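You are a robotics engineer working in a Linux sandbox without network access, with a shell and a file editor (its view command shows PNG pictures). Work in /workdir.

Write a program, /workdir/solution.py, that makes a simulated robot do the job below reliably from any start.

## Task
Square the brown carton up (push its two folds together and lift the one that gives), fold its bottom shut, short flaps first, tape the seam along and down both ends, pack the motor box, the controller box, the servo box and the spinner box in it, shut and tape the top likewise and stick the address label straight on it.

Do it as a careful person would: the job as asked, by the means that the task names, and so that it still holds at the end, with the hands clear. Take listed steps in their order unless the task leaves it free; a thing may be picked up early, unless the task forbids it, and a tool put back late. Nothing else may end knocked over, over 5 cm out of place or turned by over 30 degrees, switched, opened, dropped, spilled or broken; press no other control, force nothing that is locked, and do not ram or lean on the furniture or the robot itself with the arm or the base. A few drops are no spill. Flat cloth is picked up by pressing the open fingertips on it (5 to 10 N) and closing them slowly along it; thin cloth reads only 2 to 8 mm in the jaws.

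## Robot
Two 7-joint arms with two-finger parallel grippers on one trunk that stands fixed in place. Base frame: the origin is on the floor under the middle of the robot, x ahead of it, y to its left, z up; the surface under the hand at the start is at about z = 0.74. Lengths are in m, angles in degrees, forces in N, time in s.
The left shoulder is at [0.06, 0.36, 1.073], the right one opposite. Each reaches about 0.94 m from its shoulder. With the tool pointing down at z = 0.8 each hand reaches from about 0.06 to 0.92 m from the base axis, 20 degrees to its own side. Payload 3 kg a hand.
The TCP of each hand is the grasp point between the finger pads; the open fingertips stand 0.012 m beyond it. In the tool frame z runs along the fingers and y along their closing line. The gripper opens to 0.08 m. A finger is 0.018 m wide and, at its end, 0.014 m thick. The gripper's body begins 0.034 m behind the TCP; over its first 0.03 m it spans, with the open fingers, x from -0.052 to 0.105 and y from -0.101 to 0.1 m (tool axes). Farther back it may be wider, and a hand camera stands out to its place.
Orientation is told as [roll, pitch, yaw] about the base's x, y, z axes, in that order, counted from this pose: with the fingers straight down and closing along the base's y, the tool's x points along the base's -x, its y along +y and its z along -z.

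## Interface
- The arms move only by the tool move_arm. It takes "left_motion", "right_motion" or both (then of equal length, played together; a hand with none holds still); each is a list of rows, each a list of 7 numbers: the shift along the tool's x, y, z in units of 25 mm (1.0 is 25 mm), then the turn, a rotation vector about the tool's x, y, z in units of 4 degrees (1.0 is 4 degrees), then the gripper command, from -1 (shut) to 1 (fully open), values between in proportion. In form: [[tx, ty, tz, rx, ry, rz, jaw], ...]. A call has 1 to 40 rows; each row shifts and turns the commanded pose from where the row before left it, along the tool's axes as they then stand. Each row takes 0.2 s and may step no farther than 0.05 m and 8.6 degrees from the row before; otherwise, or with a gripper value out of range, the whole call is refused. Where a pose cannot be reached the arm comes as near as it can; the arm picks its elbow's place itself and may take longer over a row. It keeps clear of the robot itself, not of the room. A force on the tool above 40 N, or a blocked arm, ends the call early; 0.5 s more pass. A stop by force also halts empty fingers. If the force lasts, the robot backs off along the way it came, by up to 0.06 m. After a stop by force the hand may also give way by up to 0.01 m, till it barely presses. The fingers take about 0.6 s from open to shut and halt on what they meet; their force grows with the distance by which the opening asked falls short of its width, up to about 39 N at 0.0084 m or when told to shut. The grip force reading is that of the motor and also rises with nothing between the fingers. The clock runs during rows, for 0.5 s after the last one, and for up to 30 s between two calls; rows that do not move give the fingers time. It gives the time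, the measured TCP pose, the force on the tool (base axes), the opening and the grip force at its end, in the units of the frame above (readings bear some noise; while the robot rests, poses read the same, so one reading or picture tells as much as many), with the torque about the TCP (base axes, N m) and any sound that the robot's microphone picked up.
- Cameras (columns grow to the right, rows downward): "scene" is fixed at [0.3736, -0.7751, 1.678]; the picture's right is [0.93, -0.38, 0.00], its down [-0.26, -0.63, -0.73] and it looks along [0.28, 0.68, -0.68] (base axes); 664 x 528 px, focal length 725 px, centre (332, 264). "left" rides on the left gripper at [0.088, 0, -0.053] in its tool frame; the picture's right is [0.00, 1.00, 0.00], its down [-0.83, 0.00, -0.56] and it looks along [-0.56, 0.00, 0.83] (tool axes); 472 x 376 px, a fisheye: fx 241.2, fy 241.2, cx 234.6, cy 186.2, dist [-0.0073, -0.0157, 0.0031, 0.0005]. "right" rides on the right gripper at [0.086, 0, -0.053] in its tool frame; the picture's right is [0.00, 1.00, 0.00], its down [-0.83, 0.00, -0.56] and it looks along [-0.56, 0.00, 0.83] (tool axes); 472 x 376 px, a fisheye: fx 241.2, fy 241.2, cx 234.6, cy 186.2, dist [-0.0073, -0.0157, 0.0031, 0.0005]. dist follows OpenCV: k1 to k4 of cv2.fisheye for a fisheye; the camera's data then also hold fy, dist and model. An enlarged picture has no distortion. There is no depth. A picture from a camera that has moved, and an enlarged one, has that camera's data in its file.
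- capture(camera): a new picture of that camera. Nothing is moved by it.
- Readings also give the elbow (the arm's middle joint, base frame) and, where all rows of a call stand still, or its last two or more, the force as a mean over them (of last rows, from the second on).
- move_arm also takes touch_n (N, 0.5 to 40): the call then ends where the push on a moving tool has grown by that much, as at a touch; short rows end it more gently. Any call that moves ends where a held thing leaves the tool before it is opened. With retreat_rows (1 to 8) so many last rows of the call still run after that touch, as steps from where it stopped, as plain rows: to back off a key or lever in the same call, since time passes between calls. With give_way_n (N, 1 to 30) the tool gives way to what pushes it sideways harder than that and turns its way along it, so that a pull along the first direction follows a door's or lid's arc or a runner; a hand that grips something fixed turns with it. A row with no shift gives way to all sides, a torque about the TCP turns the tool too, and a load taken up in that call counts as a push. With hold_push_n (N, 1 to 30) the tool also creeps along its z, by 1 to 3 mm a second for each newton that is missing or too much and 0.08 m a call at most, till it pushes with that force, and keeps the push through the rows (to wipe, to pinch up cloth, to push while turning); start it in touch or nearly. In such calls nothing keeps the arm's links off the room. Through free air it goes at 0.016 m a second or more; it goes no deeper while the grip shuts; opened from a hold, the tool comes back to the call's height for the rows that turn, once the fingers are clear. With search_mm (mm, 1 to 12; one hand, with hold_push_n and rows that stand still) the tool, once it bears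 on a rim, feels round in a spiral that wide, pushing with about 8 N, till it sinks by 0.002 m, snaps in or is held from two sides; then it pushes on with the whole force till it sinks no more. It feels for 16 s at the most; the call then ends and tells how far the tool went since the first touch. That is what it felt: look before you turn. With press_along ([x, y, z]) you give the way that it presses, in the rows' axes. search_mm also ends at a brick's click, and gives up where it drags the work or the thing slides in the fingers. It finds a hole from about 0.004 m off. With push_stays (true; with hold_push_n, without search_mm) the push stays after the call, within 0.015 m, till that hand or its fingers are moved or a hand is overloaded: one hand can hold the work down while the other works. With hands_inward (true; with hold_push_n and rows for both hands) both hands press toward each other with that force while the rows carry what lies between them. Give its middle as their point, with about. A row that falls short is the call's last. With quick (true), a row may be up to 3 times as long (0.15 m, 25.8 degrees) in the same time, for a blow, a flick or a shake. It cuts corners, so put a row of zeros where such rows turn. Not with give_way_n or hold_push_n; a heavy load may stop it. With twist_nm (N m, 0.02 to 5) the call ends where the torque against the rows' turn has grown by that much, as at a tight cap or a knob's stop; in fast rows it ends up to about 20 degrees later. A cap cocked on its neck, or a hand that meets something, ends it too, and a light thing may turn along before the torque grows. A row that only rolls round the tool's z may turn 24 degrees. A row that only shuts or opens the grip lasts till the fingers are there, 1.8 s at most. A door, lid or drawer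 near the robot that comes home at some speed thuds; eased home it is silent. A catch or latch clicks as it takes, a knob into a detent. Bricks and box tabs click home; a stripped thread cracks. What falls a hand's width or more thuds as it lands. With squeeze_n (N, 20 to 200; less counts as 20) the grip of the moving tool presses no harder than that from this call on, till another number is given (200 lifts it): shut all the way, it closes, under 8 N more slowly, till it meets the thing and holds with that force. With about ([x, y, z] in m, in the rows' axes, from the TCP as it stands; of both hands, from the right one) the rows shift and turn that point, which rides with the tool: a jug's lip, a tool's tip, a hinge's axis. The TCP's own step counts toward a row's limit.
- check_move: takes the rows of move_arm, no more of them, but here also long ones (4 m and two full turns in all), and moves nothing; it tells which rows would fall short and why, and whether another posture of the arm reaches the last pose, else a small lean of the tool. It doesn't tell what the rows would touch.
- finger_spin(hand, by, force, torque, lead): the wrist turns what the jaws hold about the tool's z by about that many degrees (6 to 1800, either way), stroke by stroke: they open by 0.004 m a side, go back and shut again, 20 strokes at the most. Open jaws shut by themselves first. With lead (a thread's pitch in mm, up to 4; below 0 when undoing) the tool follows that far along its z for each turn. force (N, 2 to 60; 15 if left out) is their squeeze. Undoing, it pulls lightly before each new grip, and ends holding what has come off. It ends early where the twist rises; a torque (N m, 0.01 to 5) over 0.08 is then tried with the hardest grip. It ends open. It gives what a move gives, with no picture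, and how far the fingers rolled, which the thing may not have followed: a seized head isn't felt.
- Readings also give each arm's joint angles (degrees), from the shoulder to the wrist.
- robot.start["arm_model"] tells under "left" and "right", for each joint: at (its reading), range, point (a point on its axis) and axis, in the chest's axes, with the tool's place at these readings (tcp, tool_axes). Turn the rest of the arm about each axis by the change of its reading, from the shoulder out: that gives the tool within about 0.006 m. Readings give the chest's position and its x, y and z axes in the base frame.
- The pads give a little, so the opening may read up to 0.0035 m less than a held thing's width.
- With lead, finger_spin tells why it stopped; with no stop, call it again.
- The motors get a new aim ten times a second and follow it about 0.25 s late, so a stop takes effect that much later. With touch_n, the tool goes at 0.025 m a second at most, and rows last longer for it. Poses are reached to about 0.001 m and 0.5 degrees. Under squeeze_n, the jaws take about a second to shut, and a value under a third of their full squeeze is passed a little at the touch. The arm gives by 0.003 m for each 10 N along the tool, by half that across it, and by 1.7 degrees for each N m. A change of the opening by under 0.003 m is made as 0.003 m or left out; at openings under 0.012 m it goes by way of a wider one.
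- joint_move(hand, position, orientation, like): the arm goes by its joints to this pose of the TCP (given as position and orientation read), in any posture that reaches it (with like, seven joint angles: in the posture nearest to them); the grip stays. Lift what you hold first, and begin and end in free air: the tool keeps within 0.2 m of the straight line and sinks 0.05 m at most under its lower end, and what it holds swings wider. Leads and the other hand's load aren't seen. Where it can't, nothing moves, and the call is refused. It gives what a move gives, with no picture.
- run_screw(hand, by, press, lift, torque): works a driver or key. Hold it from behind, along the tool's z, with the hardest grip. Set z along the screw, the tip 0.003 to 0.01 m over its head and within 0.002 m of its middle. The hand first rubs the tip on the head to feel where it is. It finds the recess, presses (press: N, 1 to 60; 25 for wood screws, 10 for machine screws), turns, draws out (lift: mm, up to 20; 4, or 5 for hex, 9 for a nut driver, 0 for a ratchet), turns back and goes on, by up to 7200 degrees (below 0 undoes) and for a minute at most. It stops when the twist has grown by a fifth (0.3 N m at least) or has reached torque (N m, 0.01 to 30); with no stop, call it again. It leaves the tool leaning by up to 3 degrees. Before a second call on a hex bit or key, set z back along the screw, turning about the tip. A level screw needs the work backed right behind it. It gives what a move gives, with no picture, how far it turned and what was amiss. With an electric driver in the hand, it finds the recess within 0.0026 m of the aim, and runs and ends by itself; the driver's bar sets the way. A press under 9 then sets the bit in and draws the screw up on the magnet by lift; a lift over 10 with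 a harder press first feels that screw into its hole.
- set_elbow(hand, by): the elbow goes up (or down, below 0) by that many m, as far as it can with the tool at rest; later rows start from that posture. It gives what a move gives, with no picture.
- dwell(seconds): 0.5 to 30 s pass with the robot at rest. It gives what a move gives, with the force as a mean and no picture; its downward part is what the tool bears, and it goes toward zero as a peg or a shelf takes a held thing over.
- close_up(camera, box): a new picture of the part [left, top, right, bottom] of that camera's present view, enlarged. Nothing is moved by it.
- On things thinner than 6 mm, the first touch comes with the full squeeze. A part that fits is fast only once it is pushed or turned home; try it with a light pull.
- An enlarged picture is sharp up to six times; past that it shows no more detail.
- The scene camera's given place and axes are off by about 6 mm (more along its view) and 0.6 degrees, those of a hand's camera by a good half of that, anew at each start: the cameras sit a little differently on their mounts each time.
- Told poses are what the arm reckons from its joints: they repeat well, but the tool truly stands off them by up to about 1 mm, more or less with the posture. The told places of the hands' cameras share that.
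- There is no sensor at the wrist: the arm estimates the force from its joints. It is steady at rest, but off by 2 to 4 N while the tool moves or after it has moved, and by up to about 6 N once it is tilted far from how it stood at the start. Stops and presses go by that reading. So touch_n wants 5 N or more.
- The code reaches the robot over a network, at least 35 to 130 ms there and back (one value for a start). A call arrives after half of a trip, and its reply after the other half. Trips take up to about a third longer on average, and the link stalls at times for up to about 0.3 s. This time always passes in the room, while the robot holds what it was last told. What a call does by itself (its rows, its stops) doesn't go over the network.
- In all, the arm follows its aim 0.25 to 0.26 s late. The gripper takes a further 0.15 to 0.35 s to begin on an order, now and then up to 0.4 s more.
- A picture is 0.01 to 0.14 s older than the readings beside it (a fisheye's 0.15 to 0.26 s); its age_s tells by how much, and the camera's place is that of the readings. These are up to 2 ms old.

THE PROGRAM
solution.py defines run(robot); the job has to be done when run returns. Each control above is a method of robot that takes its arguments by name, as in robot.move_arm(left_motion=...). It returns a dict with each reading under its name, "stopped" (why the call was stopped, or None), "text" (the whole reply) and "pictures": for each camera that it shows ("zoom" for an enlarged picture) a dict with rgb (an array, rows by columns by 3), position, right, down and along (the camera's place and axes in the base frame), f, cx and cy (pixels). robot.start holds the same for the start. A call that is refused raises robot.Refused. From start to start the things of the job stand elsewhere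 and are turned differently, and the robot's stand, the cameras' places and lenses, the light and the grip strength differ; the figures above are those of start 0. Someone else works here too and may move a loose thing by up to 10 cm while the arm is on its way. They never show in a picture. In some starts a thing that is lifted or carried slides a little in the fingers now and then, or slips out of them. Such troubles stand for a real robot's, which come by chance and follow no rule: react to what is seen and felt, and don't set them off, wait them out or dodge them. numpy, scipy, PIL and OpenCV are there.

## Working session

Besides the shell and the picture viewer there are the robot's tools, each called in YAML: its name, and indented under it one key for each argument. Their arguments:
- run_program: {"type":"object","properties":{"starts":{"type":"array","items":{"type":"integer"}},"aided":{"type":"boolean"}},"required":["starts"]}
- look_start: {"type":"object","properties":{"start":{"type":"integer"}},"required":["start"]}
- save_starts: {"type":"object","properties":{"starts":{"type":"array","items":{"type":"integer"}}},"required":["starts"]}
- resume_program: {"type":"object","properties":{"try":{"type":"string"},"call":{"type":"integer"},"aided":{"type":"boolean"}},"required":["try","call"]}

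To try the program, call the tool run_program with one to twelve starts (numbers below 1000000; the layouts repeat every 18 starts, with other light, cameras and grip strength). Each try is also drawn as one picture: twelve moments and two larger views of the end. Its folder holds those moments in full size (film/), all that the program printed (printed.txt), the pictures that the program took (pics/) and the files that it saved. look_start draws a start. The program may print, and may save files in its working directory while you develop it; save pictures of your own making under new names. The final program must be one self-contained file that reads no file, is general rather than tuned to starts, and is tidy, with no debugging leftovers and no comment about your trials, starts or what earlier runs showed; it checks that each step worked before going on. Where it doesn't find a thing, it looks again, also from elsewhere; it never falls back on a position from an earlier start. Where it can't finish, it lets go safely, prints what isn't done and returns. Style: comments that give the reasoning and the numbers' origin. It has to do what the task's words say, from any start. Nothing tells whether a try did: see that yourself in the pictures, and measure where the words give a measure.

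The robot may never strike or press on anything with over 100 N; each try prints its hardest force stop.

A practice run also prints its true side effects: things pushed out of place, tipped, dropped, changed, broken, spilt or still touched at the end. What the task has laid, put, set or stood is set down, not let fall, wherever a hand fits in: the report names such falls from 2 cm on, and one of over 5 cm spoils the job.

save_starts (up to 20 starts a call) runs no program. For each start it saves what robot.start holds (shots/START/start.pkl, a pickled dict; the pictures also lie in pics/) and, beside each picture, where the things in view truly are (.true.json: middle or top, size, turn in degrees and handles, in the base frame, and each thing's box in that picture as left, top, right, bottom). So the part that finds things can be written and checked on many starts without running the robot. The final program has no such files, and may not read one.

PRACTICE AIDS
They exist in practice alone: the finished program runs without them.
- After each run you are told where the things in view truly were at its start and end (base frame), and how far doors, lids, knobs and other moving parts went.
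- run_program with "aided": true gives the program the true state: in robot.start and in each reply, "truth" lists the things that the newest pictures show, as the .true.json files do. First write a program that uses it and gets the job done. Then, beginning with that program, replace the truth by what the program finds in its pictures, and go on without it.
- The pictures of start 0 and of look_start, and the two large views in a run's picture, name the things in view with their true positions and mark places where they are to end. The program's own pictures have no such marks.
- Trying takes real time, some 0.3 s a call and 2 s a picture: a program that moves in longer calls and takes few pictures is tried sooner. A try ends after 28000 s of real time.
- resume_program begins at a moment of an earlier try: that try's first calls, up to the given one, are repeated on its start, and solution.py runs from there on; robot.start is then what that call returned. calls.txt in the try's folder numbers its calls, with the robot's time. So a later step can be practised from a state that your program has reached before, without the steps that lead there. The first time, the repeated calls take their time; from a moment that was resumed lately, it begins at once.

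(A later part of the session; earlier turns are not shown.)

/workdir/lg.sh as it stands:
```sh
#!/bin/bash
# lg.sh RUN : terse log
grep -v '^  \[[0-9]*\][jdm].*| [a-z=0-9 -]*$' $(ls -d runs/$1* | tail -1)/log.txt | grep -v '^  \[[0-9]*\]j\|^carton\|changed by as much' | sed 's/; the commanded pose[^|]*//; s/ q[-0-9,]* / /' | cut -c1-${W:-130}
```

```bash
cd /workdir && W=220 ./lg.sh 108_start69 | awk '/^== 13/{p=1} p' | head -50
```

```text
== 13 set the packed carton straight (after call 562, t=885.5, real 632)
== 14 fold the top's short flaps (after call 571, t=897.7, real 638)
  [579]m L 455,2,815 F3,0,-2 w80 R 740,-47,814 F-6,0,-2 w80  | kb=90 lt=170 rt=168 C=586,-101,790,y172,t90 controller(602,1,794,y173,t1)
== 15 fold the top's long flaps (after call 590, t=934.9, real 664)
  [598]m L 603,17,853 F-0,4,12 w70 R 593,-67,853 F-2,-6,12 w70  | kt=91 ft=91 rt=99 C=586,-100,790,y172,t90
== 16 tape the top (after call 609, t=984.6, real 699)
spot gun 0.93 [ 0.668 -0.387 35.311] err 1.2,0.7,0.3
  [621]m R 624,-450,986 F-1,-2,-7 w22  |  gun@r(-35,18,6)
grasp 40.0
Trouble: the arms have no postures for their next stroke.
  [631]m R 622,-448,885 F-1,-2,-3 w50  |  gun(641,-414,769,y35,t0)
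spot gun 0.93 [ 0.668 -0.388 35.291] err 1.9,0.5,0.3
  [649]m R 623,-449,986 F-1,-2,-6 w22  |  gun@r(-35,18,8)
grasp 39.8
Trouble: the arms have no postures for their next stroke.
  [659]m R 623,-449,885 F1,-2,-2 w50  |  gun(642,-414,769,y36,t0)
spot gun 0.93 [ 0.668 -0.388 35.935] err 2.1,0.1,-0.1
  [677]m R 625,-451,986 F-2,-2,-6 w22  |  gun@r(-34,18,7)
grasp 40.1
Trouble: the arms have no postures for their next stroke.
  [687]m R 623,-449,885 F-2,-1,-2 w50  |  gun(642,-414,769,y36,t0)
spot gun 0.94 [ 0.668 -0.388 35.629] err 1.5,-0.4,-0.4
  [705]m R 624,-451,986 F0,-1,-6 w22  |  gun@r(-35,17,7)
grasp 39.9
Trouble: the arms have no postures for their next stroke.
  [715]m R 623,-448,884 F-0,-1,-1 w50  |  gun(643,-413,769,y35,t0)
spot gun 0.94 [ 0.669 -0.387 35.468] err 1.2,-0.1,0.5
  [733]m R 624,-450,986 F-1,-2,-6 w22  |  gun@r(-35,18,7)
grasp 39.6
Trouble: the arms have no postures for their next stroke.
  [743]m R 622,-449,885 F0,-1,-2 w50  |  gun(642,-414,769,y36,t0)
spot gun 0.94 [ 0.668 -0.388 35.542] err 1.4,-0.5,-0.5
  [761]m R 623,-451,986 F-1,-1,-6 w22  |  gun@r(-35,17,7)
grasp 39.5
Trouble: the arms have no postures for their next stroke.
  [771]m R 622,-449,886 F-1,-1,-2 w50  |  gun(641,-415,769,y35,t0)
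spot gun 0.93 [ 0.668 -0.389 35.297] err 1.9,0.2,0.3
  [789]m R 623,-451,986 F-2,-1,-5 w22  |  gun@r(-36,17,7)
grasp 39.5
Trouble: the arms have no postures for their next stroke.
  [799]m R 623,-448,885 F-1,-1,-3 w50  |  gun(643,-412,769,y36,t0)
spot gun 0.94 [ 0.669 -0.385 36.064] err 2.0,0.7,0.1
  [816]m R 626,-449,766 F-1,-1,-1 w22  |  gun(645,-414,769,y36,t0)
  [817]m R 625,-449,986 F-1,-1,-6 w22  |  gun@r(-36,18,7)
grasp 40.0
Trouble: the arms have no postures for their next stroke.
  [827]m R 623,-448,885 F-1,-2,-3 w50  |  gun(643,-413,769,y35,t0)
spot gun 0.94 [ 0.669 -0.387 35.335] err 1.2,0.0,0.3
  [845]m R 625,-450,985 F-1,-1,-6 w22  |  gun@r(-37,17,6)
grasp 40.1
```

```bash
cd /workdir && sed -n '279,668p' src/6_job.py
```

```text
        rolling = joined(roll_strokes(STAND_UP, opened_on(vec(0, 0, 0))))
        needs = np.vstack([outline, arms.swept('left', [stop_pose(STOP_LEAN, -0.01), stop_pose(32, -0.01)]),
                           arms.swept('right', [fold_pose(2, -0.015), fold_pose(20, 0)]),
                           *[arms.swept(hand, rolling[hand][::3]) for hand in SIDE]])
        site = self.choose_site(SQUARING_SITES, needs, lambda site: arms.choose_both(
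            joined(roll_strokes(STAND_UP, opened_on(site))), ('carton', *BOXES))[0])
        for name in self.boxes_in_way(self.reserved):
            self.move_aside(name)
        grips = [(hand, fingertips((TABLE + 0.0115) * Z, turn(Z, yaw) @ DOWN, OPEN))
                 for hand in ('right', 'left') for yaw in (90, -90)]
        for _ in range(6):
            if np.linalg.norm(place[:2] - site[:2]) < 0.01 and abs(wrap(place[2] - site[2])) < 3:
                return place
            hand, stroke, goal = self.reach_for_slide('carton', outline, place, [site], grips)
            if eyes.unmoved(hand, placed(FLAT, place), 'card', 0.008):
                self.drag(hand, stroke[:2] + circling(stroke[1:-1]) + stroke[-1:], 9, step=0.02)
                eyes.enter('flat', goal)
            place = eyes.locate('flat', hand)
        raise Trouble('the flat carton does not follow the hand')

    def square_up(self):
        # An attempt that was cut short may have opened it after all.
        if not (self.meant and self.lies_open()):
            self.raise_fold(self.bring_flat(), FLAT_ANGLE)
            if not self.lies_open():
                raise Trouble('the carton has not stayed open')

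    def lies_open(self):
        with suppress(Trouble):
            if self.look_at_carton().shear < 65:
                return True
        self.carton = self.meant = None
        return False

    def raise_fold(self, place, start):
        """Push the two folds together and lift the one that gives, from the angle start on."""
        arms = self.arms

        def hands(angle, push):
            # As the wall rises, the stop has to lean out of its way.
            return {'left': at(place, [stop_pose(np.clip(angle - 40, STOP_LEAN, 32), push)]),
                    'right': at(place, [fold_pose(angle, push, HOOKS[self.tried % len(HOOKS)])])}

        def squeeze():
            return (arms.force('right') - arms.force('left')) @ turn(Z, place[2]) @ X / 2
        near = hands(start, -0.012)
        over, close = ({hand: [raised(near[hand][0], height)] for hand in SIDE} for height in (0.11, 0.012))
        angles = [start] + [angle for angle in (30, 45, 60, 70, 83) if angle > start]
        # The stop leaves away from its shoulder too; nearer to that, the elbow swings far out.
        gone = at(place, [shifted(stop_pose(0, -0.14), vec(0, 0.11, 0.2))])
        arms.begin_both(joined([over, near, *[hands(angle, 0) for angle in angles],
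                                {**hands(83, 0), 'left': gone}]), ['carton'])
        if start == FLAT_ANGLE and not self.eyes.unmoved('right', placed(FLAT, place), 'card', 0.004):
            raise Trouble('the flat carton has been moved')
        self.meant = opened_on(place)
        arms.move(close)
        arms.move(near, step=0.004)
        light = 0.007   # the push that keeps the fingers on the folds once the walls have parted
        if start == FLAT_ANGLE:
            # The folds give at 12 to 25 N; the robot stops at 40 N. Each mm of push adds some 2.5 N.
            push = 0.01
            arms.move(hands(start, push), step=0.003)
            while squeeze() < 27 and push < 0.025:
                push += min((30 - squeeze()) / 2500, 0.005)
                arms.move(hands(start, push), step=0.003)
            # Easing off by 8 mm halves the squeeze, unless the carton is being lifted still flat.
            full, light = squeeze(), push - 0.008
            rising = [hands(angle, np.interp(angle, (6, 24), (push, light))) for angle in (5, 8, 15, 20, 26)]
            arms.move(joined(rising), step=0.01, swing=3)
            print('squeeze', squeeze(), full, push)  # DEV
            if squeeze() > 0.68 * full:
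                arms.move(joined([*rising[::-1], hands(start, push), near]), step=0.006)
                self.meant = None
                raise Trouble('the folds do not give')
            angles = angles[1:]
        arms.move(joined([hands(angle, light) for angle in angles]), step=0.01, swing=3)
        # Should the outer fingertip have slid off the fold, the inner one is set on the top.
        arms.press('right', -Z, 16 - arms.force('right')[2], 0.02)
        stop, ready = arms.aim['left'], arms.aim['right']
        away = turn(Z, place[2]) @ -X

        def swung(angle):
            return shifted(ready, SHORT_WALL * ((cos(83) - cos(angle)) * away + (sin(angle) - sin(83)) * Z))
        # The stop gives way at half the pace till the walls lean past upright. From there on the
        # right hand's weight on the fold holds the carton, where before it would squeeze it away.
        arms.move({'right': [swung(95)], 'left': [shifted(stop, 0.017 * away + 0.002 * Z)]}, step=0.005)
        arms.go('left', shifted(stop, 0.03 * away + 0.03 * Z), shifted(stop, 0.05 * away + 0.08 * Z),
                *gone, step=0.02)
        # The creases spring back by some 50 degrees, so they are bent that far past square.
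        arms.go('right', *map(swung, (100, 110, 120, 127)), step=0.01)
        # They go no farther than 135 degrees, so the last few are taken by feel.
        with suppress(Trouble):
            arms.press('right', unit(swung(138).p - swung(127).p), 12, 0.028)
        arms.wait(1)
        arms.go('right', *[raised(swung(angle), 0.004) for angle in (130, 120, 110, 100, 90)],
                shifted(swung(90), -0.03 * away + 0.07 * Z), step=0.012)

    def look_at_carton(self):
        """Measure the carton, be it as the present step means to leave it or as it was before."""
        self.carton = self.eyes.locate_carton(*filter(None, (self.meant, self.carton)))
        self.meant = None
        return self.carton

    def roll_over(self, roll, result):
        """Take the carton between both hands, roll it in the air and set it down again."""
        arms = self.arms
        parts = come, grip, swing, *rest = roll_strokes(roll, self.carton)
        arms.begin_both(joined(parts), ['carton'])
        self.meant = result
        arms.move(come, step=0.025)
        free = arms.force('left') - arms.force('right')
        try:
            arms.move(grip, step=0.003)
            outward = unit(arms.aim['left'].p - arms.aim['right'].p)
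            if (arms.force('left') - arms.force('right') - free) @ outward / 2 < 3.5:
                raise Trouble('the carton is not firm between the hands')
            arms.move(swing, step=0.02, swing=6)
        except Trouble:
            # Stopped halfway, the carton is taken back the way it came rather than let fall.
            done = np.argmin([np.linalg.norm(turn_between(arms.aim['left'].R, pose.R))
                              for pose in swing['left']])
            arms.move({hand: swing[hand][:done][::-1] + grip[hand] + come[hand][::-1] for hand in SIDE},
                      step=0.01, swing=6)
            raise
        for part, step in zip(rest, (0.01, 0.003, 0.02)):
            arms.move(part, step=step)
        self.look_at_carton()

    def stand_up(self):
        # Walls that lean much slip off the fingertips, so the carton is squared once more.
        if self.carton.rim is None and self.carton.shear > 12:
            place, shear = self.carton.place, self.carton.shear
            self.raise_fold(vec(*placed(-middle_of_opened(shear), place)[:2], place[2]), 90 - shear)
            self.look_at_carton()
        if self.carton.rim is None:
            self.roll_over(STAND_UP, self.carton._replace(rim=RIM_ON_FLAPS))
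        if self.carton.rim is None:
            raise Trouble('the carton still lies on its side')

    def turn_over(self):
        # Either way up it has the same outline; the tape tells them apart.
        def tape_is_up():
            return self.eyes.seam_shows(self.carton._replace(rim=RIM_ON_FLAPS))
        upright = {'rim': RIM_ON_BOTTOM, 'short': (0, 0), 'long': (0, 0)}
        if not self.tried or tape_is_up():
            self.roll_over(TURN_OVER, self.carton._replace(shear=-self.carton.shear, **upright))
            if tape_is_up():
                raise Trouble('the carton has not turned over')
        self.carton = self.carton._replace(**upright)
        self.eyes.enter_carton(self.carton)
        self.lead_to_site(0.015, 3)   # taping and turning may have shifted it

    def bring_to_taping_site(self):
        arms = self.arms
        upright = Carton(vec(0, 0, 0), RIM_ON_BOTTOM, 0, (0, 0), (SPREAD, SPREAD))
        rolling = joined(roll_strokes(TURN_OVER, upright))
        taping = gun_stroke(upright, GUN_READY + GUN_FAR_EDGE + GUN_NEAR_EDGE + GUN_CUT)
        needs = np.vstack([STANDING_OUTLINE, arms.swept('right', taping[::3]),
                           *[carried(gun_load(), pose) for pose in taping[:4]],
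                           footprint(OUTER_LONG, OUTER_WIDE + FLAP, [TABLE + 0.01]),
                           *[arms.swept(hand, rolling[hand][::3] + rolling[hand][-3:]
                                        + short_flap_stroke(hand, upright, SHORT_FLAP_IN)
                                        + spread_stroke(hand, upright, SPREAD_IN[-4:])
                                        + long_flap_stroke(hand, upright, FROM_BENEATH)) for hand in SIDE]])
        self.site = self.choose_site(TAPING_SITES, needs, lambda site: arms.choose(
            'right', at(site, taping), ('carton', *BOXES), alone=True)[0])
        # A box that the hand could not get at beside the carton is moved while there is still room.
        self.planned = carton_blocks(upright._replace(place=self.site))
        for name in BOXES:
            if (name in self.boxes_in_way(self.reserved)
                    or not self.best_pick(name, self.eyes.places[name], ('carton', *BOXES))):
                self.move_aside(name)
        self.planned = []
        self.lead_to_site(0.008, 2)

    def lead(self, goals):
        """Pinch an upright flap and lead the open carton to one of some places."""
        arms, carton = self.arms, self.carton
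        reach = FLAP - 0.015
        if carton.long[0] > SPREAD / 2:
            grips = [('left', Pose(vec(0, OUTER_WIDE - reach * sin(carton.long[0]), carton.rim + reach),
                                   DOWN, 0.05))]
        else:
            grips = [(hand, Pose(vec(-OUTER_LONG, 0, carton.rim - SHORT_DROP + reach),
                                 turn(Z, yaw - carton.shear) @ DOWN, 0.05))
                     for hand in SIDE for yaw in (90, -90)]
        hand, stroke, goal = self.reach_for_slide('carton', STANDING_OUTLINE, carton.place, goals, grips)
        arms.go(hand, stroke[1], step=0.02)
        arms.jaws(hand, 0, squeeze_n=200)
        arms.go(hand, *[pose._replace(jaw=0) for pose in stroke[2:-1]])
        arms.jaws(hand, 0.05)
        arms.go(hand, stroke[-1])
        self.carton = carton._replace(place=goal)
        self.look_at_carton()

    def lead_to_site(self, distance, angle):
        """Lead the carton till it is this near to its site."""
        for _ in range(4):
            off = self.carton.place - self.site
            if np.linalg.norm(off[:2]) < distance and abs(wrap(off[2])) < angle:
                return
            self.lead([self.site])
        raise Trouble('the carton does not follow the hand')

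    # ---- flaps ----

    def work_flaps(self, stroke, way_in, way_out, hold, **result):
        """Both hands at once, so that their pushes cancel and the light carton stays put."""
        arms = self.arms
        arms.begin_both(both(stroke, self.carton, way_in + way_out), ['carton'])
        self.meant = self.carton._replace(**result)
        arms.move(both(stroke, self.carton, way_in[1:2]), step=0.025)
        arms.move(both(stroke, self.carton, way_in[2:]), step=0.008)
        arms.wait(hold)
        arms.move(both(stroke, self.carton, way_out), step=0.015)
        return self.look_at_carton()

    def fold_short_flaps(self):
        carton = self.work_flaps(short_flap_stroke, SHORT_FLAP_IN, SHORT_FLAP_OUT, 3, shear=0, short=(98, 98))
        if min(carton.short) < 80:
            raise Trouble('the short flaps do not stay down')

    def fold_long_flaps(self):
        approach = FROM_BENEATH if min(self.carton.long) < -15 else FROM_BESIDE
        # They spring back to 54 degrees, or to 36 if they have been spread before.
        lean = 54 if self.carton.rim == RIM_ON_FLAPS else 36
        carton = self.work_flaps(long_flap_stroke, approach + LONG_FLAP_IN, LONG_FLAP_OUT, 15,
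                                 long=(lean, lean))
        if min(carton.long) < 28:
            raise Trouble('the long flaps do not stay leaning in')

    def spread_long_flaps(self):
        carton = self.work_flaps(spread_stroke, SPREAD_IN, SPREAD_OUT, 1, long=(SPREAD, SPREAD))
        if max(carton.long) > -55:
            raise Trouble('the long flaps do not stay spread')

    # ---- taking and putting back ----

    def grip(self, hand, name, stroke, faces, colour, width, squeeze, tolerance):
        """Grip a thing by a stroke (over it, on it, lifted), after a last glance at it."""
        arms = self.arms
        arms.begin(hand, stroke, [name])
        arms.go(hand, raised(stroke[1], 0.04))
        if not self.eyes.unmoved(hand, faces, colour, tolerance):
            raise Trouble(f'the {name} has been moved')
        arms.go(hand, stroke[1], step=0.008)
        arms.jaws(hand, 0, squeeze_n=squeeze)
        # The pads give by up to 3.5 mm, and the spinner box is 4 mm narrower on its side.
        if not -0.009 < arms.width(hand) - width < 0.005:
            arms.jaws(hand, stroke[1].jaw)
            raise Trouble(f'the {name} is not between the fingers')
        self.held[hand] = Held(name, width, self.eyes.places[name], stroke[1])
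        self.homes.setdefault(name, self.eyes.places[name])
        self.eyes.forget(name)

    def lift(self, hand, pose):
        self.arms.go(hand, pose._replace(jaw=0), step=0.02)
        self.check_hold(hand)

    def check_hold(self, hand):
        held = self.held[hand]
        if self.arms.width(hand) < held.width / 2:
            self.released(hand)
            # Till it is found again, it is taken to lie under the hand.
            pose = self.arms.aim[hand]
            below = held.place + vec(*(pose.p - held.grip.p)[:2], 0)
            self.eyes.enter(held.name, below)
            raise Trouble(f'the {held.name} has slipped out of the fingers')

    def released(self, hand):
        del self.held[hand]
        self.arms.load[hand] = np.empty((0, 4))

    def lower(self, hand, pose):
        """Lower what a hand holds to a pose or till it bears on something. Returns the height left."""
        # At 10 mm a second, the 0.25 s that a stop takes add no more than about 10 N.
        self.arms.go(hand, raised(pose, -0.002)._replace(jaw=0), step=0.002, touch_n=6)
        self.check_hold(hand)
        return self.arms.aim[hand].p[2] - pose.p[2]

    def put_back(self, hand):
        arms, held = self.arms, self.held[hand]
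        way = [raised(held.grip, 0.125), held.grip]
        if held.name == 'gun' and (slid := self.eyes.gun_slide()):
            # The less of the handle is left to bear against the hand, the farther the nose may sink.
            droop = np.interp(slid, (0.025, 0.1), (20, 60))
            way = at(held.place, slid_gun_stroke(slid, droop))
            way.insert(0, raised(way[0], 0.04))
            with suppress(Trouble):
                arms.nudge(hand, slid * Z, step=0.012)
            arms.load[hand] = np.vstack([gun_load(slid, share * droop) for share in (0, 0.5, 1)])
        above = [raised(pose, 0.025)._replace(jaw=0) for pose in way]
        arms.begin(hand, above + way[-1:])
        arms.go(hand, *above[1:], step=0.02)
        self.lower(hand, way[-1])
        arms.jaws(hand, held.grip.jaw)
        self.released(hand)
        self.eyes.enter(held.name, held.place)
        arms.nudge(hand, 0.12 * Z)

    # ---- tape ----

    def lay_gun_down(self, place):
        arms = self.arms
        tipping = at(place, lay_down_stroke())
        arms.begin('right', [raised(tipping[0], 0.08), *tipping, backed(tipping[-1], 0.08)], ['gun'])
        arms.go('right', tipping[0], step=0.015)
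        arms.jaws('right', 0, squeeze_n=20)
        arms.go('right', *[pose._replace(jaw=0) for pose in tipping[1:]], swing=5)
        arms.jaws('right', OPEN)
        arms.go('right', backed(tipping[-1], 0.08), step=0.01)
        self.eyes.gun = 'lying'
        self.eyes.enter('gun', vec(*placed(vec(0.121, 0.085, 0), place)[:2], place[2]))

    def flip_gun(self, place):
        arms, options = self.arms, []
        # Its own place is known to be free; 8 cm nearer, the arm also reaches above the nose.
        goal = self.homes.get('gun', place) - 0.08 * X
        for way_round, way_on in product((0, 180), repeat=2):
            up, down = map(at, (place, goal), flip_strokes(way_round))
            # The hand may take either way round to its new heading.
            halfway = Pose((up[-1].p + down[0].p) / 2,
                           turn(Z, wrap(goal[2] - place[2] + 180) / 2 + way_on) @ up[0].R, 0.0)
            stroke = [raised(up[0], 0.1)._replace(jaw=0.05), *up, halfway, *down]
            options.append((arms.choose('right', stroke, ['gun'])[0], stroke))
        stroke = highest(options)[1]
        arms.begin('right', stroke, ['gun'])
        arms.go('right', stroke[1]._replace(jaw=0.05), step=0.01)
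        arms.jaws('right', 0, squeeze_n=20)
        arms.go('right', stroke[2], step=0.012)
        arms.go('right', stroke[3], step=0.005)
        arms.go('right', *stroke[4:], step=0.008, swing=4)
        arms.jaws('right', 0.05)
        arms.go('right', backed(arms.aim['right'], 0.1), step=0.02)
        self.eyes.gun = 'lying'
        self.eyes.enter('gun', goal)

    def take_gun(self):
        arms, eyes = self.arms, self.eyes
        place = eyes.locate('gun', 'right')
        if eyes.gun != 'lying':
            {'standing': self.lay_gun_down, 'flipped': self.flip_gun}[eyes.gun](place)
            place = eyes.locate('gun', 'right')
            if eyes.gun != 'lying':
                raise Trouble('the gun does not lie right way up')
        stroke = at(place, [raised(GUN_GRIP, 0.1), GUN_GRIP, raised(GUN_GRIP, 0.22)])
        # The glance sees the handle end on, which tells its place along itself to 5 mm only.
        self.grip('right', 'gun', stroke, placed(GUN_RED[:6], place), 'red',
                  width=2 * GUN_PARTS['handle'].half[1], squeeze=200, tolerance=0.009)
        home = self.homes['gun']
        self.held['right'] = self.held['right']._replace(place=home, grip=at(home, [GUN_GRIP])[0])
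        arms.load['right'] = gun_load()
        self.lift('right', stroke[2])

    def tape(self):
        if not self.tried or min(self.carton.long) < 80 or self.eyes.untaped(self.carton):
            self.lay_strip()
            if bare := self.eyes.untaped(self.look_at_carton()):
                raise Trouble('there is no tape on ' + ' and '.join(bare))
        self.carton = self.carton._replace(long=(90, 90))

    def tidy_gun(self):
        """If the gun slipped on its way back and lies well off its place, put it there."""
        for _ in range(3):
            off = self.eyes.locate('gun', 'right') - self.homes['gun']
            if self.eyes.gun == 'lying' and np.linalg.norm(off[:2]) < 0.03 and abs(wrap(off[2])) < 15:
                return
            self.take_gun()
            self.put_back('right')
        raise Trouble('the gun does not stay in its place')

    def lay_strip(self):
        """One strip: up the far wall, along the seam toward the robot, down the near wall."""
        arms, eyes = self.arms, self.eyes
        self.take_gun()
        carton = self.carton
        ahead = turn(Z, carton.place[2]) @ X
        far_end = far_end_way(arms.reading['right_grasp_force'])
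        print('grasp', arms.reading['right_grasp_force'])  # DEV
        first = gun_stroke(carton, GUN_READY + far_end + GUN_FAR_EDGE + GUN_TOP[:2])
        second = gun_stroke(carton, GUN_TOP[1:] + GUN_NEAR_EDGE + GUN_CUT + GUN_AWAY)
        holding = ([hold_both_flaps(carton, 0.12)] + [hold_both_flaps(carton, 0)] * (len(first) - 1)
                   + [hold_left_flap(carton, 0)] * len(second))
        arms.begin_both({'left': holding, 'right': first + second}, ['carton'])
        arms.go('left', hold_both_flaps(carton, 0.06))
        arms.go('left', hold_both_flaps(carton, 0.021), hold_both_flaps(carton, 0.01), step=0.006)
        arms.wait(0.5)
        arms.go('left', hold_both_flaps(carton, -0.005), step=0.005)
        self.meant = carton._replace(long=(90, 90))
        eyes.enter_carton(self.meant)
```

```bash
cd /workdir && cat src/2_arms.py
```

```text
# ======================================================================================
# The arms
# ======================================================================================

# Joint ranges and link offsets, as robot.start["arm_model"] gives them. Each offset leads
# from a joint to the next (the last to the TCP), in the axes of the link between them.
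RANGES = vec([-164, 164], [-99, 99], [-164, 164], [6, 174], [-164, 164], [-33, 179], [-209, 119])
LINKS = vec([0, 0, 0], [0, 0, 0.316], [0.0825, 0, 0], [-0.0825, 0, 0.384], [0, 0, 0],
            [-0.088, 0, 0.107], [0, 0, 0.1])
SHOULDERS = {hand: vec(0.06, 0.36 * side, 1.073) for hand, side in SIDE.items()}

# Spheres that cover the right arm's links, sized from its pictures: link, x, y, z, radius.
# The left arm is its mirror image. Link 7 stands for the tool frame. The first five, up to
# the elbow, are the upper arm.
LINK_SPHERES = vec(
    [1, 0, 0, 0.12, 0.065], [1, 0, 0, 0.21, 0.065], [2, 0.02, 0.02, -0.02, 0.07],
    [3, 0, 0.05, 0, 0.065], [3, 0, -0.05, 0, 0.065], [3, -0.06, -0.02, 0.05, 0.065],
    [3, -0.0825, 0, 0.12, 0.06], [4, 0, 0, -0.2, 0.06], [4, 0, 0.055, -0.14, 0.045],
    [4, 0, 0.08, -0.07, 0.045], [4, 0, 0.075, 0, 0.06], [5, 0, -0.005, 0, 0.06],
    [5, -0.088, 0, 0.01, 0.055], [5, -0.07, 0, -0.035, 0.055], [7, 0, 0, -0.14, 0.048],
    [7, 0.045, 0.045, -0.128, 0.038])
UPPER_ARM = 5
# The same for the gripper's body, the block behind it and its camera (tool frame).
HAND_SPHERES = vec(
    *[[0, y, z, 0.023] for y in np.linspace(-0.08, 0.08, 7) for z in (-0.055, -0.086)],
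    [-0.032, 0.012, -0.063, 0.023], [-0.032, -0.012, -0.063, 0.023],
    [0.052, 0, -0.078, 0.02], [0.092, 0, -0.066, 0.019])

FLIGHT_GAP = 0.025   # room kept in free flight: covers the spheres' and the sighting errors
STIFFNESS = 3000     # N/m of an arm along its tool, from the robot's description
LEVER = 0.3          # m that one radian counts as, where turns and shifts are weighed together


def hand_spheres(jaw):
    """x, y, z, radius of the spheres that cover a hand with this opening (tool frame)."""
    fingers = [[0, side * (jaw / 2 + out), z, radius] for side in (1, -1)
               for out, z, radius in ((0.007, 0.003, 0.009), (0.014, -0.02, 0.014))]
    return np.vstack([HAND_SPHERES, fingers])


def carried(spheres, pose):
    """Spheres given in a pose's own axes, in the base frame."""
    return np.column_stack([pose.p + spheres[:, :3] @ pose.R.T, spheres[:, 3]])


def chain(hand, q):
    """Origins (n, 8, 3) and axes (n, 8, 3, 3) of the seven links and the tool, for postures q."""
    count = len(q)
    origins, axes = np.empty((count, 8, 3)), np.empty((count, 8, 3, 3))
    p, R = np.tile(SHOULDERS[hand], (count, 1)), np.tile(np.eye(3), (count, 1, 1))
    cosines, sines = cos(q)[..., None], sin(q)[..., None]
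    for i in range(7):
        # Odd joints bend about y; even ones roll about z, in mirrored sense on the two arms.
        a, b, s = (2, 0, sines[:, i]) if i % 2 else (0, 1, -SIDE[hand] * sines[:, i])
        first, second = R[..., a].copy(), R[..., b].copy()
        R[..., a] = cosines[:, i] * first + s * second
        R[..., b] = cosines[:, i] * second - s * first
        origins[:, i], axes[:, i] = p, R
        p = p + R @ LINKS[i]
    origins[:, 7], axes[:, 7] = p, R
    return origins, axes


def jacobian(hand, origins, axes):
    joints = np.where((np.arange(7) % 2 == 1)[:, None], axes[:, :7, :, 1],
                      -SIDE[hand] * axes[:, :7, :, 2])
    shifts = np.cross(joints, origins[:, 7:] - origins[:, :7])
    return np.swapaxes(np.concatenate([shifts, LEVER * joints], -1), 1, 2)


def pursue(hand, q, pose, rounds):
    """Move postures q to a pose by least joint motion, as the arm itself does along rows.

    Returns the new postures and by how much each misses the pose."""
    for i in range(rounds + 1):
        origins, axes = chain(hand, q)
        swing = Rotation.from_matrix(pose.R @ np.swapaxes(axes[:, 7], 1, 2)).as_rotvec()
        miss = np.hstack([pose.p - origins[:, 7], LEVER * swing])
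        if i == rounds:
            return q, np.linalg.norm(miss, axis=1)
        J = jacobian(hand, origins, axes)
        Jt = np.swapaxes(J, 1, 2)
        dq = np.degrees(Jt @ np.linalg.solve(J @ Jt + 1e-4 * np.eye(6), miss[..., None]))[..., 0]
        q = np.clip(q + dq / np.maximum(1, np.abs(dq).max(1, keepdims=True) / 25), *RANGES.T)


def follow(hand, q, stroke):
    """Take postures q from the first pose of a stroke (a list of poses) through the others.

    Returns the paths (n, moments, 7) of those that keep up, and the moments of the poses."""
    path, at_poses = [q], [0]
    for a, b in zip(stroke, stroke[1:]):
        for pose in between(a, b, steps_between(a, b, 0.04, 12)):
            if len(path[-1]):
                q, miss = pursue(hand, path[-1], pose, 3)
                path = [earlier[miss < 0.002] for earlier in path + [q]]
        at_poses.append(len(path) - 1)
    return np.stack(path, 1), at_poses


class Arms:
    """Drives the two arms and keeps them off what is known of the room."""

    def __init__(self, robot):
        self.robot = robot
        self.reading = robot.start
        self.random = np.random.default_rng(0)
        # The robot keeps its commanded pose between calls, and with it any preload.
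        self.aim = {hand: self.pose(hand)._replace(jaw=OPEN) for hand in SIDE}
        self.load = {hand: np.empty((0, 4)) for hand in SIDE}   # spheres of what a hand holds
        self.room = {'table': Block(vec(0.7, 0, TABLE - 0.5), np.eye(3), vec(1, 1.5, 0.5)),
                     'mast': upright_block(-0.08, 0, 0, (0.16, 0.16, 1.2))}
        for hand, shoulder in SHOULDERS.items():
            self.room[hand + ' column'] = upright_block(*shoulder[:2], 0, (0.15, 0.15, 0.36))

    # ---- readings ----

    def pose(self, hand):
        R = Rotation.from_euler('xyz', self.reading[hand + '_orientation'], degrees=True)
        return Pose(vec(*self.reading[hand + '_position']), R.as_matrix() @ DOWN, self.width(hand))

    def width(self, hand):
        return self.reading[hand + '_gripper_width']

    def force(self, hand):
        return vec(*self.reading[hand + '_wrist_force'])

    def joints(self, hand):
        return vec(*self.reading[hand + '_joint angles'])

    def call(self, control, **arguments):
        reply = getattr(self.robot, control)(**arguments)
        if 'left_position' in reply:
            self.reading = reply
        return reply

    def wait(self, seconds):
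        self.call('dwell', seconds=seconds)

    def settle(self, hand):
        """After a stop the robot's commanded pose is wherever the hand has come to be."""
        self.aim[hand] = self.pose(hand)._replace(jaw=self.aim[hand].jaw)

    # ---- straight motion ----

    def move(self, ways, step=0.04, swing=8, **options):
        """Take hands through their lists of poses, in step with each other.

        step and swing bound a row of 0.2 s. Returns whether the touch asked for in the
        options ended the motion; any other stop raises Trouble."""
        if 'left' in ways:
            self.mind_wall(ways['left'])
        rows = {hand: [self.aim[hand]] for hand in ways}
        for goals in zip(*ways.values()):
            count = max(steps_between(rows[hand][-1], goal, step, swing)
                        for hand, goal in zip(ways, goals))
            for hand, goal in zip(ways, goals):
                rows[hand] += between(rows[hand][-1], goal, count)
        for first in range(0, len(rows[hand]) - 1, 40):
            motions = {}
            for hand, poses in rows.items():
                part = poses[first:first + 41]
                motions[hand + '_motion'] = [
                    [*map(float, a.R.T @ (b.p - a.p) / 0.025),
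                     *map(float, turn_between(a.R, b.R) / 4),
                     float(np.clip(2 * b.jaw / OPEN - 1, -1, 1))] for a, b in zip(part, part[1:])]
            try:
                reply = self.call('move_arm', **motions, **options)
            except self.robot.Refused as refusal:
                raise Trouble(f'a motion was refused: {refusal}') from None
            why = reply['stopped'] or ('out of reach' in reply['text'] and 'out of reach')
            for hand, poses in rows.items():
                self.aim[hand] = poses[first:first + 41][-1]
                if why or 'hold_push_n' in options:
                    self.settle(hand)
            if why and 'touch_n' in options and 'changed by' in why:
                return True
            if why:
                raise Trouble(why)
        return False

    def mind_wall(self, poses):
        """With its hand near the shoulder an arm swings its elbow far out, the left one to the wall."""
        for q in follow('left', self.joints('left')[None], [self.aim['left'], *poses])[0]:
            centres, radii = self.body('left', q)
            gaps = clearance([self.room['left wall']], centres[:, :UPPER_ARM], radii[:UPPER_ARM])
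            if gaps.min() < min(gaps[0] - 0.002, 0.004):
                raise Trouble('the left elbow would meet the wall')

    def go(self, hand, *poses, **options):
        return self.move({hand: poses}, **options)

    def nudge(self, hand, by, **options):
        return self.go(hand, shifted(self.aim[hand], by), **options)

    def jaws(self, hand, opening, **options):
        self.go(hand, self.aim[hand]._replace(jaw=opening), **options)

    def press(self, hand, way, force, reach):
        """Creep from free air along a unit vector, reach m at most, till the push is force.

        Single readings at rest are steadier than the robot's own touch stop, and gentler."""
        start, free = self.aim[hand].p, self.force(hand)
        while (missing := force - (free - self.force(hand)) @ way) > 1.5:
            if (self.aim[hand].p - start) @ way > reach:
                raise Trouble(f'the {hand} hand feels nothing where it should press')
            self.nudge(hand, way * min(missing / STIFFNESS, 0.003))

    def rub(self, hand, by, step, way, force, free):
        """Shift a hand while the robot keeps it pressed along a unit vector.

        The robot goes by its own reading, so the error that it had in free air is added."""
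        self.nudge(hand, by, step=step, hold_push_n=float(max(force - free @ way, 1)),
                   press_along=(way @ self.aim[hand].R).tolist())

    # ---- what a posture would touch ----

    def tool_spheres(self, hand, jaw=None):
        own = hand_spheres(self.width(hand) if jaw is None else jaw)
        return np.vstack([own, self.load[hand]])

    def body(self, hand, q):
        """Centres (n, spheres, 3) and radii of the links, then the hand, in postures q."""
        tool = self.tool_spheres(hand)
        links = np.r_[LINK_SPHERES[:, 0].astype(int), [7] * len(tool)]
        spheres = np.vstack([LINK_SPHERES[:, 1:] * vec(1, -SIDE[hand], 1, 1), tool])
        origins, axes = chain(hand, q)
        centres = origins[:, links] + np.einsum('nsij,sj->nsi', axes[:, links], spheres[:, :3])
        return centres, spheres[:, 3]

    def blocks(self, ignore=()):
        return [block for name, block in self.room.items() if not name.startswith(tuple(ignore))]

    def own_gap(self, centres, radii):
        """Gap between the hand with its load and the same arm's upper part."""
        hand = len(LINK_SPHERES) - 2
        return sphere_gap(centres[:, :UPPER_ARM], radii[:UPPER_ARM], centres[:, hand:], radii[hand:])

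    def flight_gap(self, hand, q):
        """Least gap of the whole arm, in each posture, to the room and to the other arm."""
        centres, radii = self.body(hand, q)
        other = self.body(OTHER[hand], self.joints(OTHER[hand])[None])
        return np.min([clearance(self.blocks(), centres[:, 2:], radii[2:]),
                       sphere_gap(centres, radii, *other) - 0.01,
                       self.own_gap(centres, radii)], axis=0)

    def swept(self, hand, poses):
        """The spheres (n, 4) of a hand and its load in all of these poses."""
        return np.vstack([carried(self.tool_spheres(hand, pose.jaw), pose) for pose in poses])

    def gap(self, spheres, ignore=()):
        """Least gap of spheres (n, 4) to the things not ignored."""
        return float(clearance(self.blocks(ignore), spheres[:, :3], spheres[:, 3]))

    # ---- choosing postures ----

    def postures(self, hand, stroke, ignore=()):
        """Postures in which a stroke can be begun, with a merit for each.

        Each is followed through the stroke as the arm would. Merit 1 means ample room to
        joint limits, singularities and obstacles; under 0, the stroke cannot be made.
        Returns merits (n) and the postures at the stroke's poses (n, poses, 7), best first."""
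        reach = stroke[0].p - SHOULDERS[hand]
        natural = vec(-SIDE[hand] * heading(reach), 25, 0, 110, 0, 60, -45)
        seeds = natural + vec(70, 50, 90, 45, 135, 45, 150) * self.random.uniform(-1, 1, (120, 7))
        q, miss = pursue(hand, np.vstack([self.joints(hand), seeds]), stroke[0], 25)
        path, at_poses = follow(hand, q[miss < 5e-4], stroke)
        if not len(path):
            return np.empty(0), path
        q = path.reshape(-1, 7)
        centres, radii = self.body(hand, q)
        links = slice(2, len(LINK_SPHERES))
        J = jacobian(hand, *chain(hand, q))
        margins = np.stack([
            (np.minimum(q - RANGES[:, 0], RANGES[:, 1] - q).min(1) - 1) / 14,
            (140 - q[:, 5]) / 15,     # bent back farther, the hand's camera meets the forearm
            np.sqrt(np.linalg.eigvalsh(J @ np.swapaxes(J, 1, 2))[:, 0].clip(0)) / 0.07,
            clearance(self.blocks(ignore), centres[:, links], radii[links]) / 0.04,
            self.own_gap(centres, radii) / 0.04], -1).reshape(len(path), -1, 5).min(1).clip(max=1)
        # Among equals, take what is near the present posture and keeps the elbow high.
        detour = np.abs(path[:, 0] - self.joints(hand)).mean(1) + np.abs(path[:, 0, 2]) / 3
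        merits = margins.min(1) * (0.7 + 0.3 * margins.mean(1)) * np.exp(-detour / 600)
        order = np.argsort(-merits)
        return merits[order], path[order][:, at_poses]

    def apart(self, hand, paths, other_paths):
        """Least gap (n, m) between the arms for each pairing of their paths of postures."""
        def spheres(arm, q):
            moments = np.linspace(0, q.shape[1] - 1, 12).round().astype(int)
            centres, radii = self.body(arm, q[:, moments].reshape(-1, 7))
            return centres.reshape(len(q), 12, -1, 3), radii
        (a, a_radii), (b, b_radii) = spheres(hand, paths), spheres(OTHER[hand], other_paths)
        return sphere_gap(a[:, None], a_radii, b[None], b_radii).min(-1)

    def choose(self, hand, stroke, ignore=(), alone=False):
        """The best merit and starting posture for one arm's stroke while the other stays."""
        merits, paths = self.postures(hand, stroke, ignore)
        if not len(merits):
            return -1.0, None
        if not alone:
            gaps = self.apart(hand, paths, self.joints(OTHER[hand])[None, None])[:, 0]
            merits = np.minimum(merits, (gaps - 0.01) / 0.05 + 0.01 * merits)
        return merits.max(), paths[merits.argmax(), 0]

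    def begin(self, hand, stroke, ignore=()):
        """Bring a hand to the first pose of a stroke, in a posture that lasts to its end."""
        merit, q = self.choose(hand, stroke, ignore)
        if merit <= 0:
            raise Trouble(f'the {hand} arm has no posture for its next stroke')
        self.fly(hand, q)
        self.arrive({hand: stroke})

    def arrive(self, strokes):
        """Make up the last millimetres after a flight, and give the fingers time to get there."""
        self.move({hand: [stroke[0]] * 3 for hand, stroke in strokes.items()})

    def choose_both(self, strokes, ignore=()):
        """The best merit and starting postures for strokes that the two arms make together."""
        found = [self.postures(hand, strokes[hand], ignore) for hand in SIDE]
        if not all(len(merits) for merits, _ in found):
            return -1.0, None
        (left_merits, left), (right_merits, right) = [(m[:24], p[:24]) for m, p in found]
        own = np.minimum.outer(left_merits, right_merits)
        merits = (np.minimum(own, (self.apart('left', left, right) + 0.005) / 0.06)
                  + 0.02 * own * np.add.outer(left_merits, right_merits).clip(0))
        i, j = np.unravel_index(merits.argmax(), merits.shape)
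        return merits[i, j], {'left': left[i, 0], 'right': right[j, 0]}

    def begin_both(self, strokes, ignore=()):
        merit, goals = self.choose_both(strokes, ignore)
        if merit <= 0:
            raise Trouble('the arms have no postures for their next stroke')
        # The arm whose goal is freer goes first; the other makes way if it has to.
        first = max(SIDE, key=lambda hand: self.flight_gap(hand, goals[hand][None])[0])
        if self.flight_gap(first, goals[first][None])[0] < 0.01:
            self.park(OTHER[first])
        for hand in (first, OTHER[first]):
            self.fly(hand, goals[hand])
        self.arrive(strokes)

    def park(self, hand):
        """High above the table's near corner, out of the other arm's way."""
        self.begin(hand, [Pose(vec(0.45, 0.33 * SIDE[hand], 1.1), DOWN)])

    # ---- free flight ----

    def route(self, hand, start, goal):
        """Postures joined by straight, free joint motions (two random trees that grow together)."""
        ends = self.flight_gap(hand, np.array([start, goal]))

        def free(a, b, room=FLIGHT_GAP):
            q = np.linspace(a, b, int(np.abs(b - a).max() / 2.5) + 2)
            # Close to an end that is itself tight, it is enough not to come any nearer.
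            allowed = np.minimum(*[gap - 0.002 + 0.0006 * np.abs(q - end).max(1)
                                   for gap, end in zip(ends, (start, goal))])
            return (self.flight_gap(hand, q) > allowed.clip(max=room)).all()

        def taut(nodes):
            """Leave out what nodes can be spared, and draw the others in while there is ample room."""
            short, i = [start], 0
            while i < len(nodes) - 1:
                i = next(j for j in range(len(nodes) - 1, i, -1) if j == i + 1 or free(nodes[i], nodes[j]))
                short.append(nodes[i])
            for i in [*range(1, len(short) - 1)] * 25:
                before, node, after = short[i - 1:i + 2]
                node = node + ((before + after) / 2 - node) * self.random.uniform(0, 1, 7) ** 2
                if free(before, node, 1.6 * FLIGHT_GAP) and free(node, after, 1.6 * FLIGHT_GAP):
                    short[i] = node
            return short

        if free(start, goal):
            return [start, goal]
        trees = [[[start]], [[goal]]]     # each node is kept as its way from the root
        for attempt in range(2500):
            own, far = trees[attempt % 2], trees[1 - attempt % 2]
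            target = start + (goal - start) * self.random.uniform()
            target = target + self.random.normal(0, 25 + attempt / 20, 7)
            target = np.clip(target, RANGES[:, 0] + 5, RANGES[:, 1] - 5)
            way = min(own, key=lambda nodes: np.abs(nodes[-1] - target).sum())
            stride = target - way[-1]
            node = way[-1] + stride * min(1, self.random.uniform(10, 45) / np.abs(stride).max())
            if not free(way[-1], node):
                continue
            own.append(way + [node])
            rest = min(far, key=lambda nodes: np.abs(nodes[-1] - node).sum())
            if free(node, rest[-1]):
                return taut((own[-1] + rest[::-1])[::-1 if attempt % 2 else 1])
        raise Trouble(f'the {hand} arm finds no free way')

    def fly(self, hand, goal):
        """Go to a posture by joint moves, each so short that the robot has no choice of path.

        Where the robot refuses one, the rest is planned anew, in shorter strides."""
        for stride in (50, 25, 12):
            nodes = self.route(hand, self.joints(hand), goal)
            with suppress(self.robot.Refused):
                for a, b in zip(nodes, nodes[1:]):
                    for q in np.linspace(a, b, int(np.ceil(np.abs(b - a).max() / stride)) + 1)[1:]:
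                        self.take_posture(hand, q)
                return
        raise Trouble(f'the robot refuses the way of the {hand} arm')

    def take_posture(self, hand, q):
        origins, axes = chain(hand, q[None])
        angles = Rotation.from_matrix(axes[0, 7] @ DOWN).as_euler('xyz', degrees=True)
        reply = self.call('joint_move', hand=hand, position=origins[0, 7].tolist(),
                          orientation=angles.tolist(), like=q.tolist())
        self.settle(hand)
        if reply['stopped']:
            raise Trouble(reply['stopped'])
```

```bash
cd /workdir && cat st.py | head -40; cat dry.py | head -40; W=200 ./lg.sh 108_start69 | awk '/^== 1 /{p=1} /^== 2 /{p=0} p' | head -30
```

```text
# st.py: load(run, step) -> Job restored offline on a fake robot
import re
src=open('/workdir/dry.py').read()
exec(src[:src.index('def dry(')])
class _D: pass
off.DEV=_D(); exec(open('/workdir/devrun.py').read(),off.__dict__); import base64 as _b; off.base64=_b
def load(run,step):
    r=Fake(); d=sorted(glob.glob(f'/workdir/runs/{run}*'))[-1]
    job,_=off._restore(r,open(f'{d}/state_{step:02d}.b64').read()); r.arms=job.arms; r.skip=None
    for h in SIDE: job.arms.aim[h]=r.fk(h)._replace(jaw=0.08); 
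    job.arms.reading=r.reply()
    for h in ('right','left'): job.arms.park(h)
    return job
# kinematic dry run: fake robot + eyes that are told the truth
from off import *
import off,zlib,base64,sys,traceback
class Fake:
    class Refused(Exception): pass
    def __init__(s):
        s.start=pickle.load(open('shots/15/start.pkl','rb')); s.q={h:vec(*s.start[h+'_joint angles']) for h in SIDE}; s.w={h:0.08 for h in SIDE}; s.n=0; s.held=0.022; s.worst=(1,''); s.tag=''
        s.cmd={h:s.fk(h) for h in SIDE}
    def fk(s,h): o,a=chain(h,s.q[h][None]); return Pose(o[0,7],a[0,7])
    def reply(s,text=''):
        s.n+=1; r=dict(stopped=None,text=text,time_s=0)
        for h in SIDE:
            p=s.fk(h); r.update({h+'_position':p.p,h+'_orientation':Rotation.from_matrix(p.R@DOWN).as_euler('xyz',degrees=True),h+'_gripper_width':s.w[h] or s.held,h+'_wrist_force':[0,0,0],h+'_joint angles':s.q[h]})
        return r
    def dwell(s,seconds): return s.reply()
    def joint_move(s,hand,position,orientation,like): s.q[hand]=vec(*like); s.cmd[hand]=s.fk(hand); return s.reply()
    def move_arm(s,**a):
        text=''; hs=[h for h in SIDE if h+'_motion' in a]
        for k in range(len(a[hs[0]+'_motion'])):
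            for h in hs:
                row=vec(*a[h+'_motion'][k]); c=s.cmd[h]
                assert np.linalg.norm(row[:3])<=2 and np.linalg.norm(row[3:6])<=2.15
                s.cmd[h]=Pose(c.p+c.R@row[:3]*0.025,c.R@Rotation.from_rotvec(row[3:6]*4,degrees=True).as_matrix()); s.w[h]=(row[6]+1)*0.04
                q,m=pursue(h,s.q[h][None],s.cmd[h],4); s.q[h]=q[0]
                if m[0]>0.003: text='out of reach'
            A=s.arms; A.reading=s.reply(); s.n-=1
            b={h:A.body(h,s.q[h][None]) for h in SIDE}; g=sphere_gap(*b['left'],*b['right'])[0]
            if g<s.worst[0]: s.worst=(round(g,3),'arms '+s.tag)
            for h in hs:
                for n,blk in A.room.items():
                    if n not in('table','mast') and not n.startswith(('carton','unseen')) and 'column' not in n and not any(w in s.tag for w in n.split()[:1]) and not(n.startswith('gun') and 'tape' in s.tag) and not (n=='feeder' and 'label' in s.tag) and n!=s.skip:
                        g=clearance([blk],b[h][0][:,2:],b[h][1][2:])[0]
                        if g<s.worst[0]: s.worst=(round(g,3),f'{h}-{n} in {s.tag}')
        return s.reply(text)
off.print=lambda *a:None
def dry(L,first=0,verbose=True):
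    r=Fake(); job=Job(r); a,e=job.arms,job.eyes; r.arms=a; r.skip=None; notes=[]
    for n,x in L['places'].items(): e.enter(n,x)
    e.forget('unseen'); a.room['left wall']=upright_block(0.65,L['wall']+0.1,0,(2,0.2,1.5))
    y=L['leaf'][2]+90; e.enter_leaflet(vec(*(vec(*L['leaf'][:2],0)-0.0965*turn(Z,y)@X)[:2],y))
== 1 square the carton up (after call 73, t=94.1, real 65)
spot flat 0.98 [  0.549  -0.089 -97.481] err 1.6,-0.1,-0.5
  [85]m R 443,-150,765 F3,2,8 w80  | C=448,-70,742,y-90,t0
  [86]m R 440,-150,853 F-1,0,-1 w80  | C=447,-71,742,y-90,t0
spot flat 0.98 [  0.449  -0.146 -90.201] err 2.0,0.4,-0.2
  [98]m R 442,-149,765 F3,2,8 w80  | C=440,-74,742,y-89,t0
  [99]m R 440,-150,854 F-1,-1,-1 w80  | C=439,-74,742,y-89,t0
spot flat 0.98 [  0.442  -0.149 -89.553] err 1.6,-0.3,-0.6
  [112]m L 440,43,755 F-0,18,4 w30 R 444,-298,768 F-1,-18,-1 w80  | C=440,-76,742,y-89,t0
squeeze 14.100741469662237 30.45649079744199 0.0147016284315809
  [115]m L 441,47,757 F1,15,-1 w30 R 443,-166,912 F-3,-9,17 w80  | lw=86 C=440,-77,746,y-89,t2
  [116]m L 440,62,759 F0,8,-2 w30 R 443,-133,912 F-2,-4,18 w80  | lw=100 C=440,-78,748,y-89,t3
Trouble: the left elbow would meet the wall.
  [117]d  | C=439,-78,748,y-89,t3
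  [118]m R 442,-133,980 F-1,-0,-1 w80  | lw=43 C=439,-73,742,y-90,t0
```

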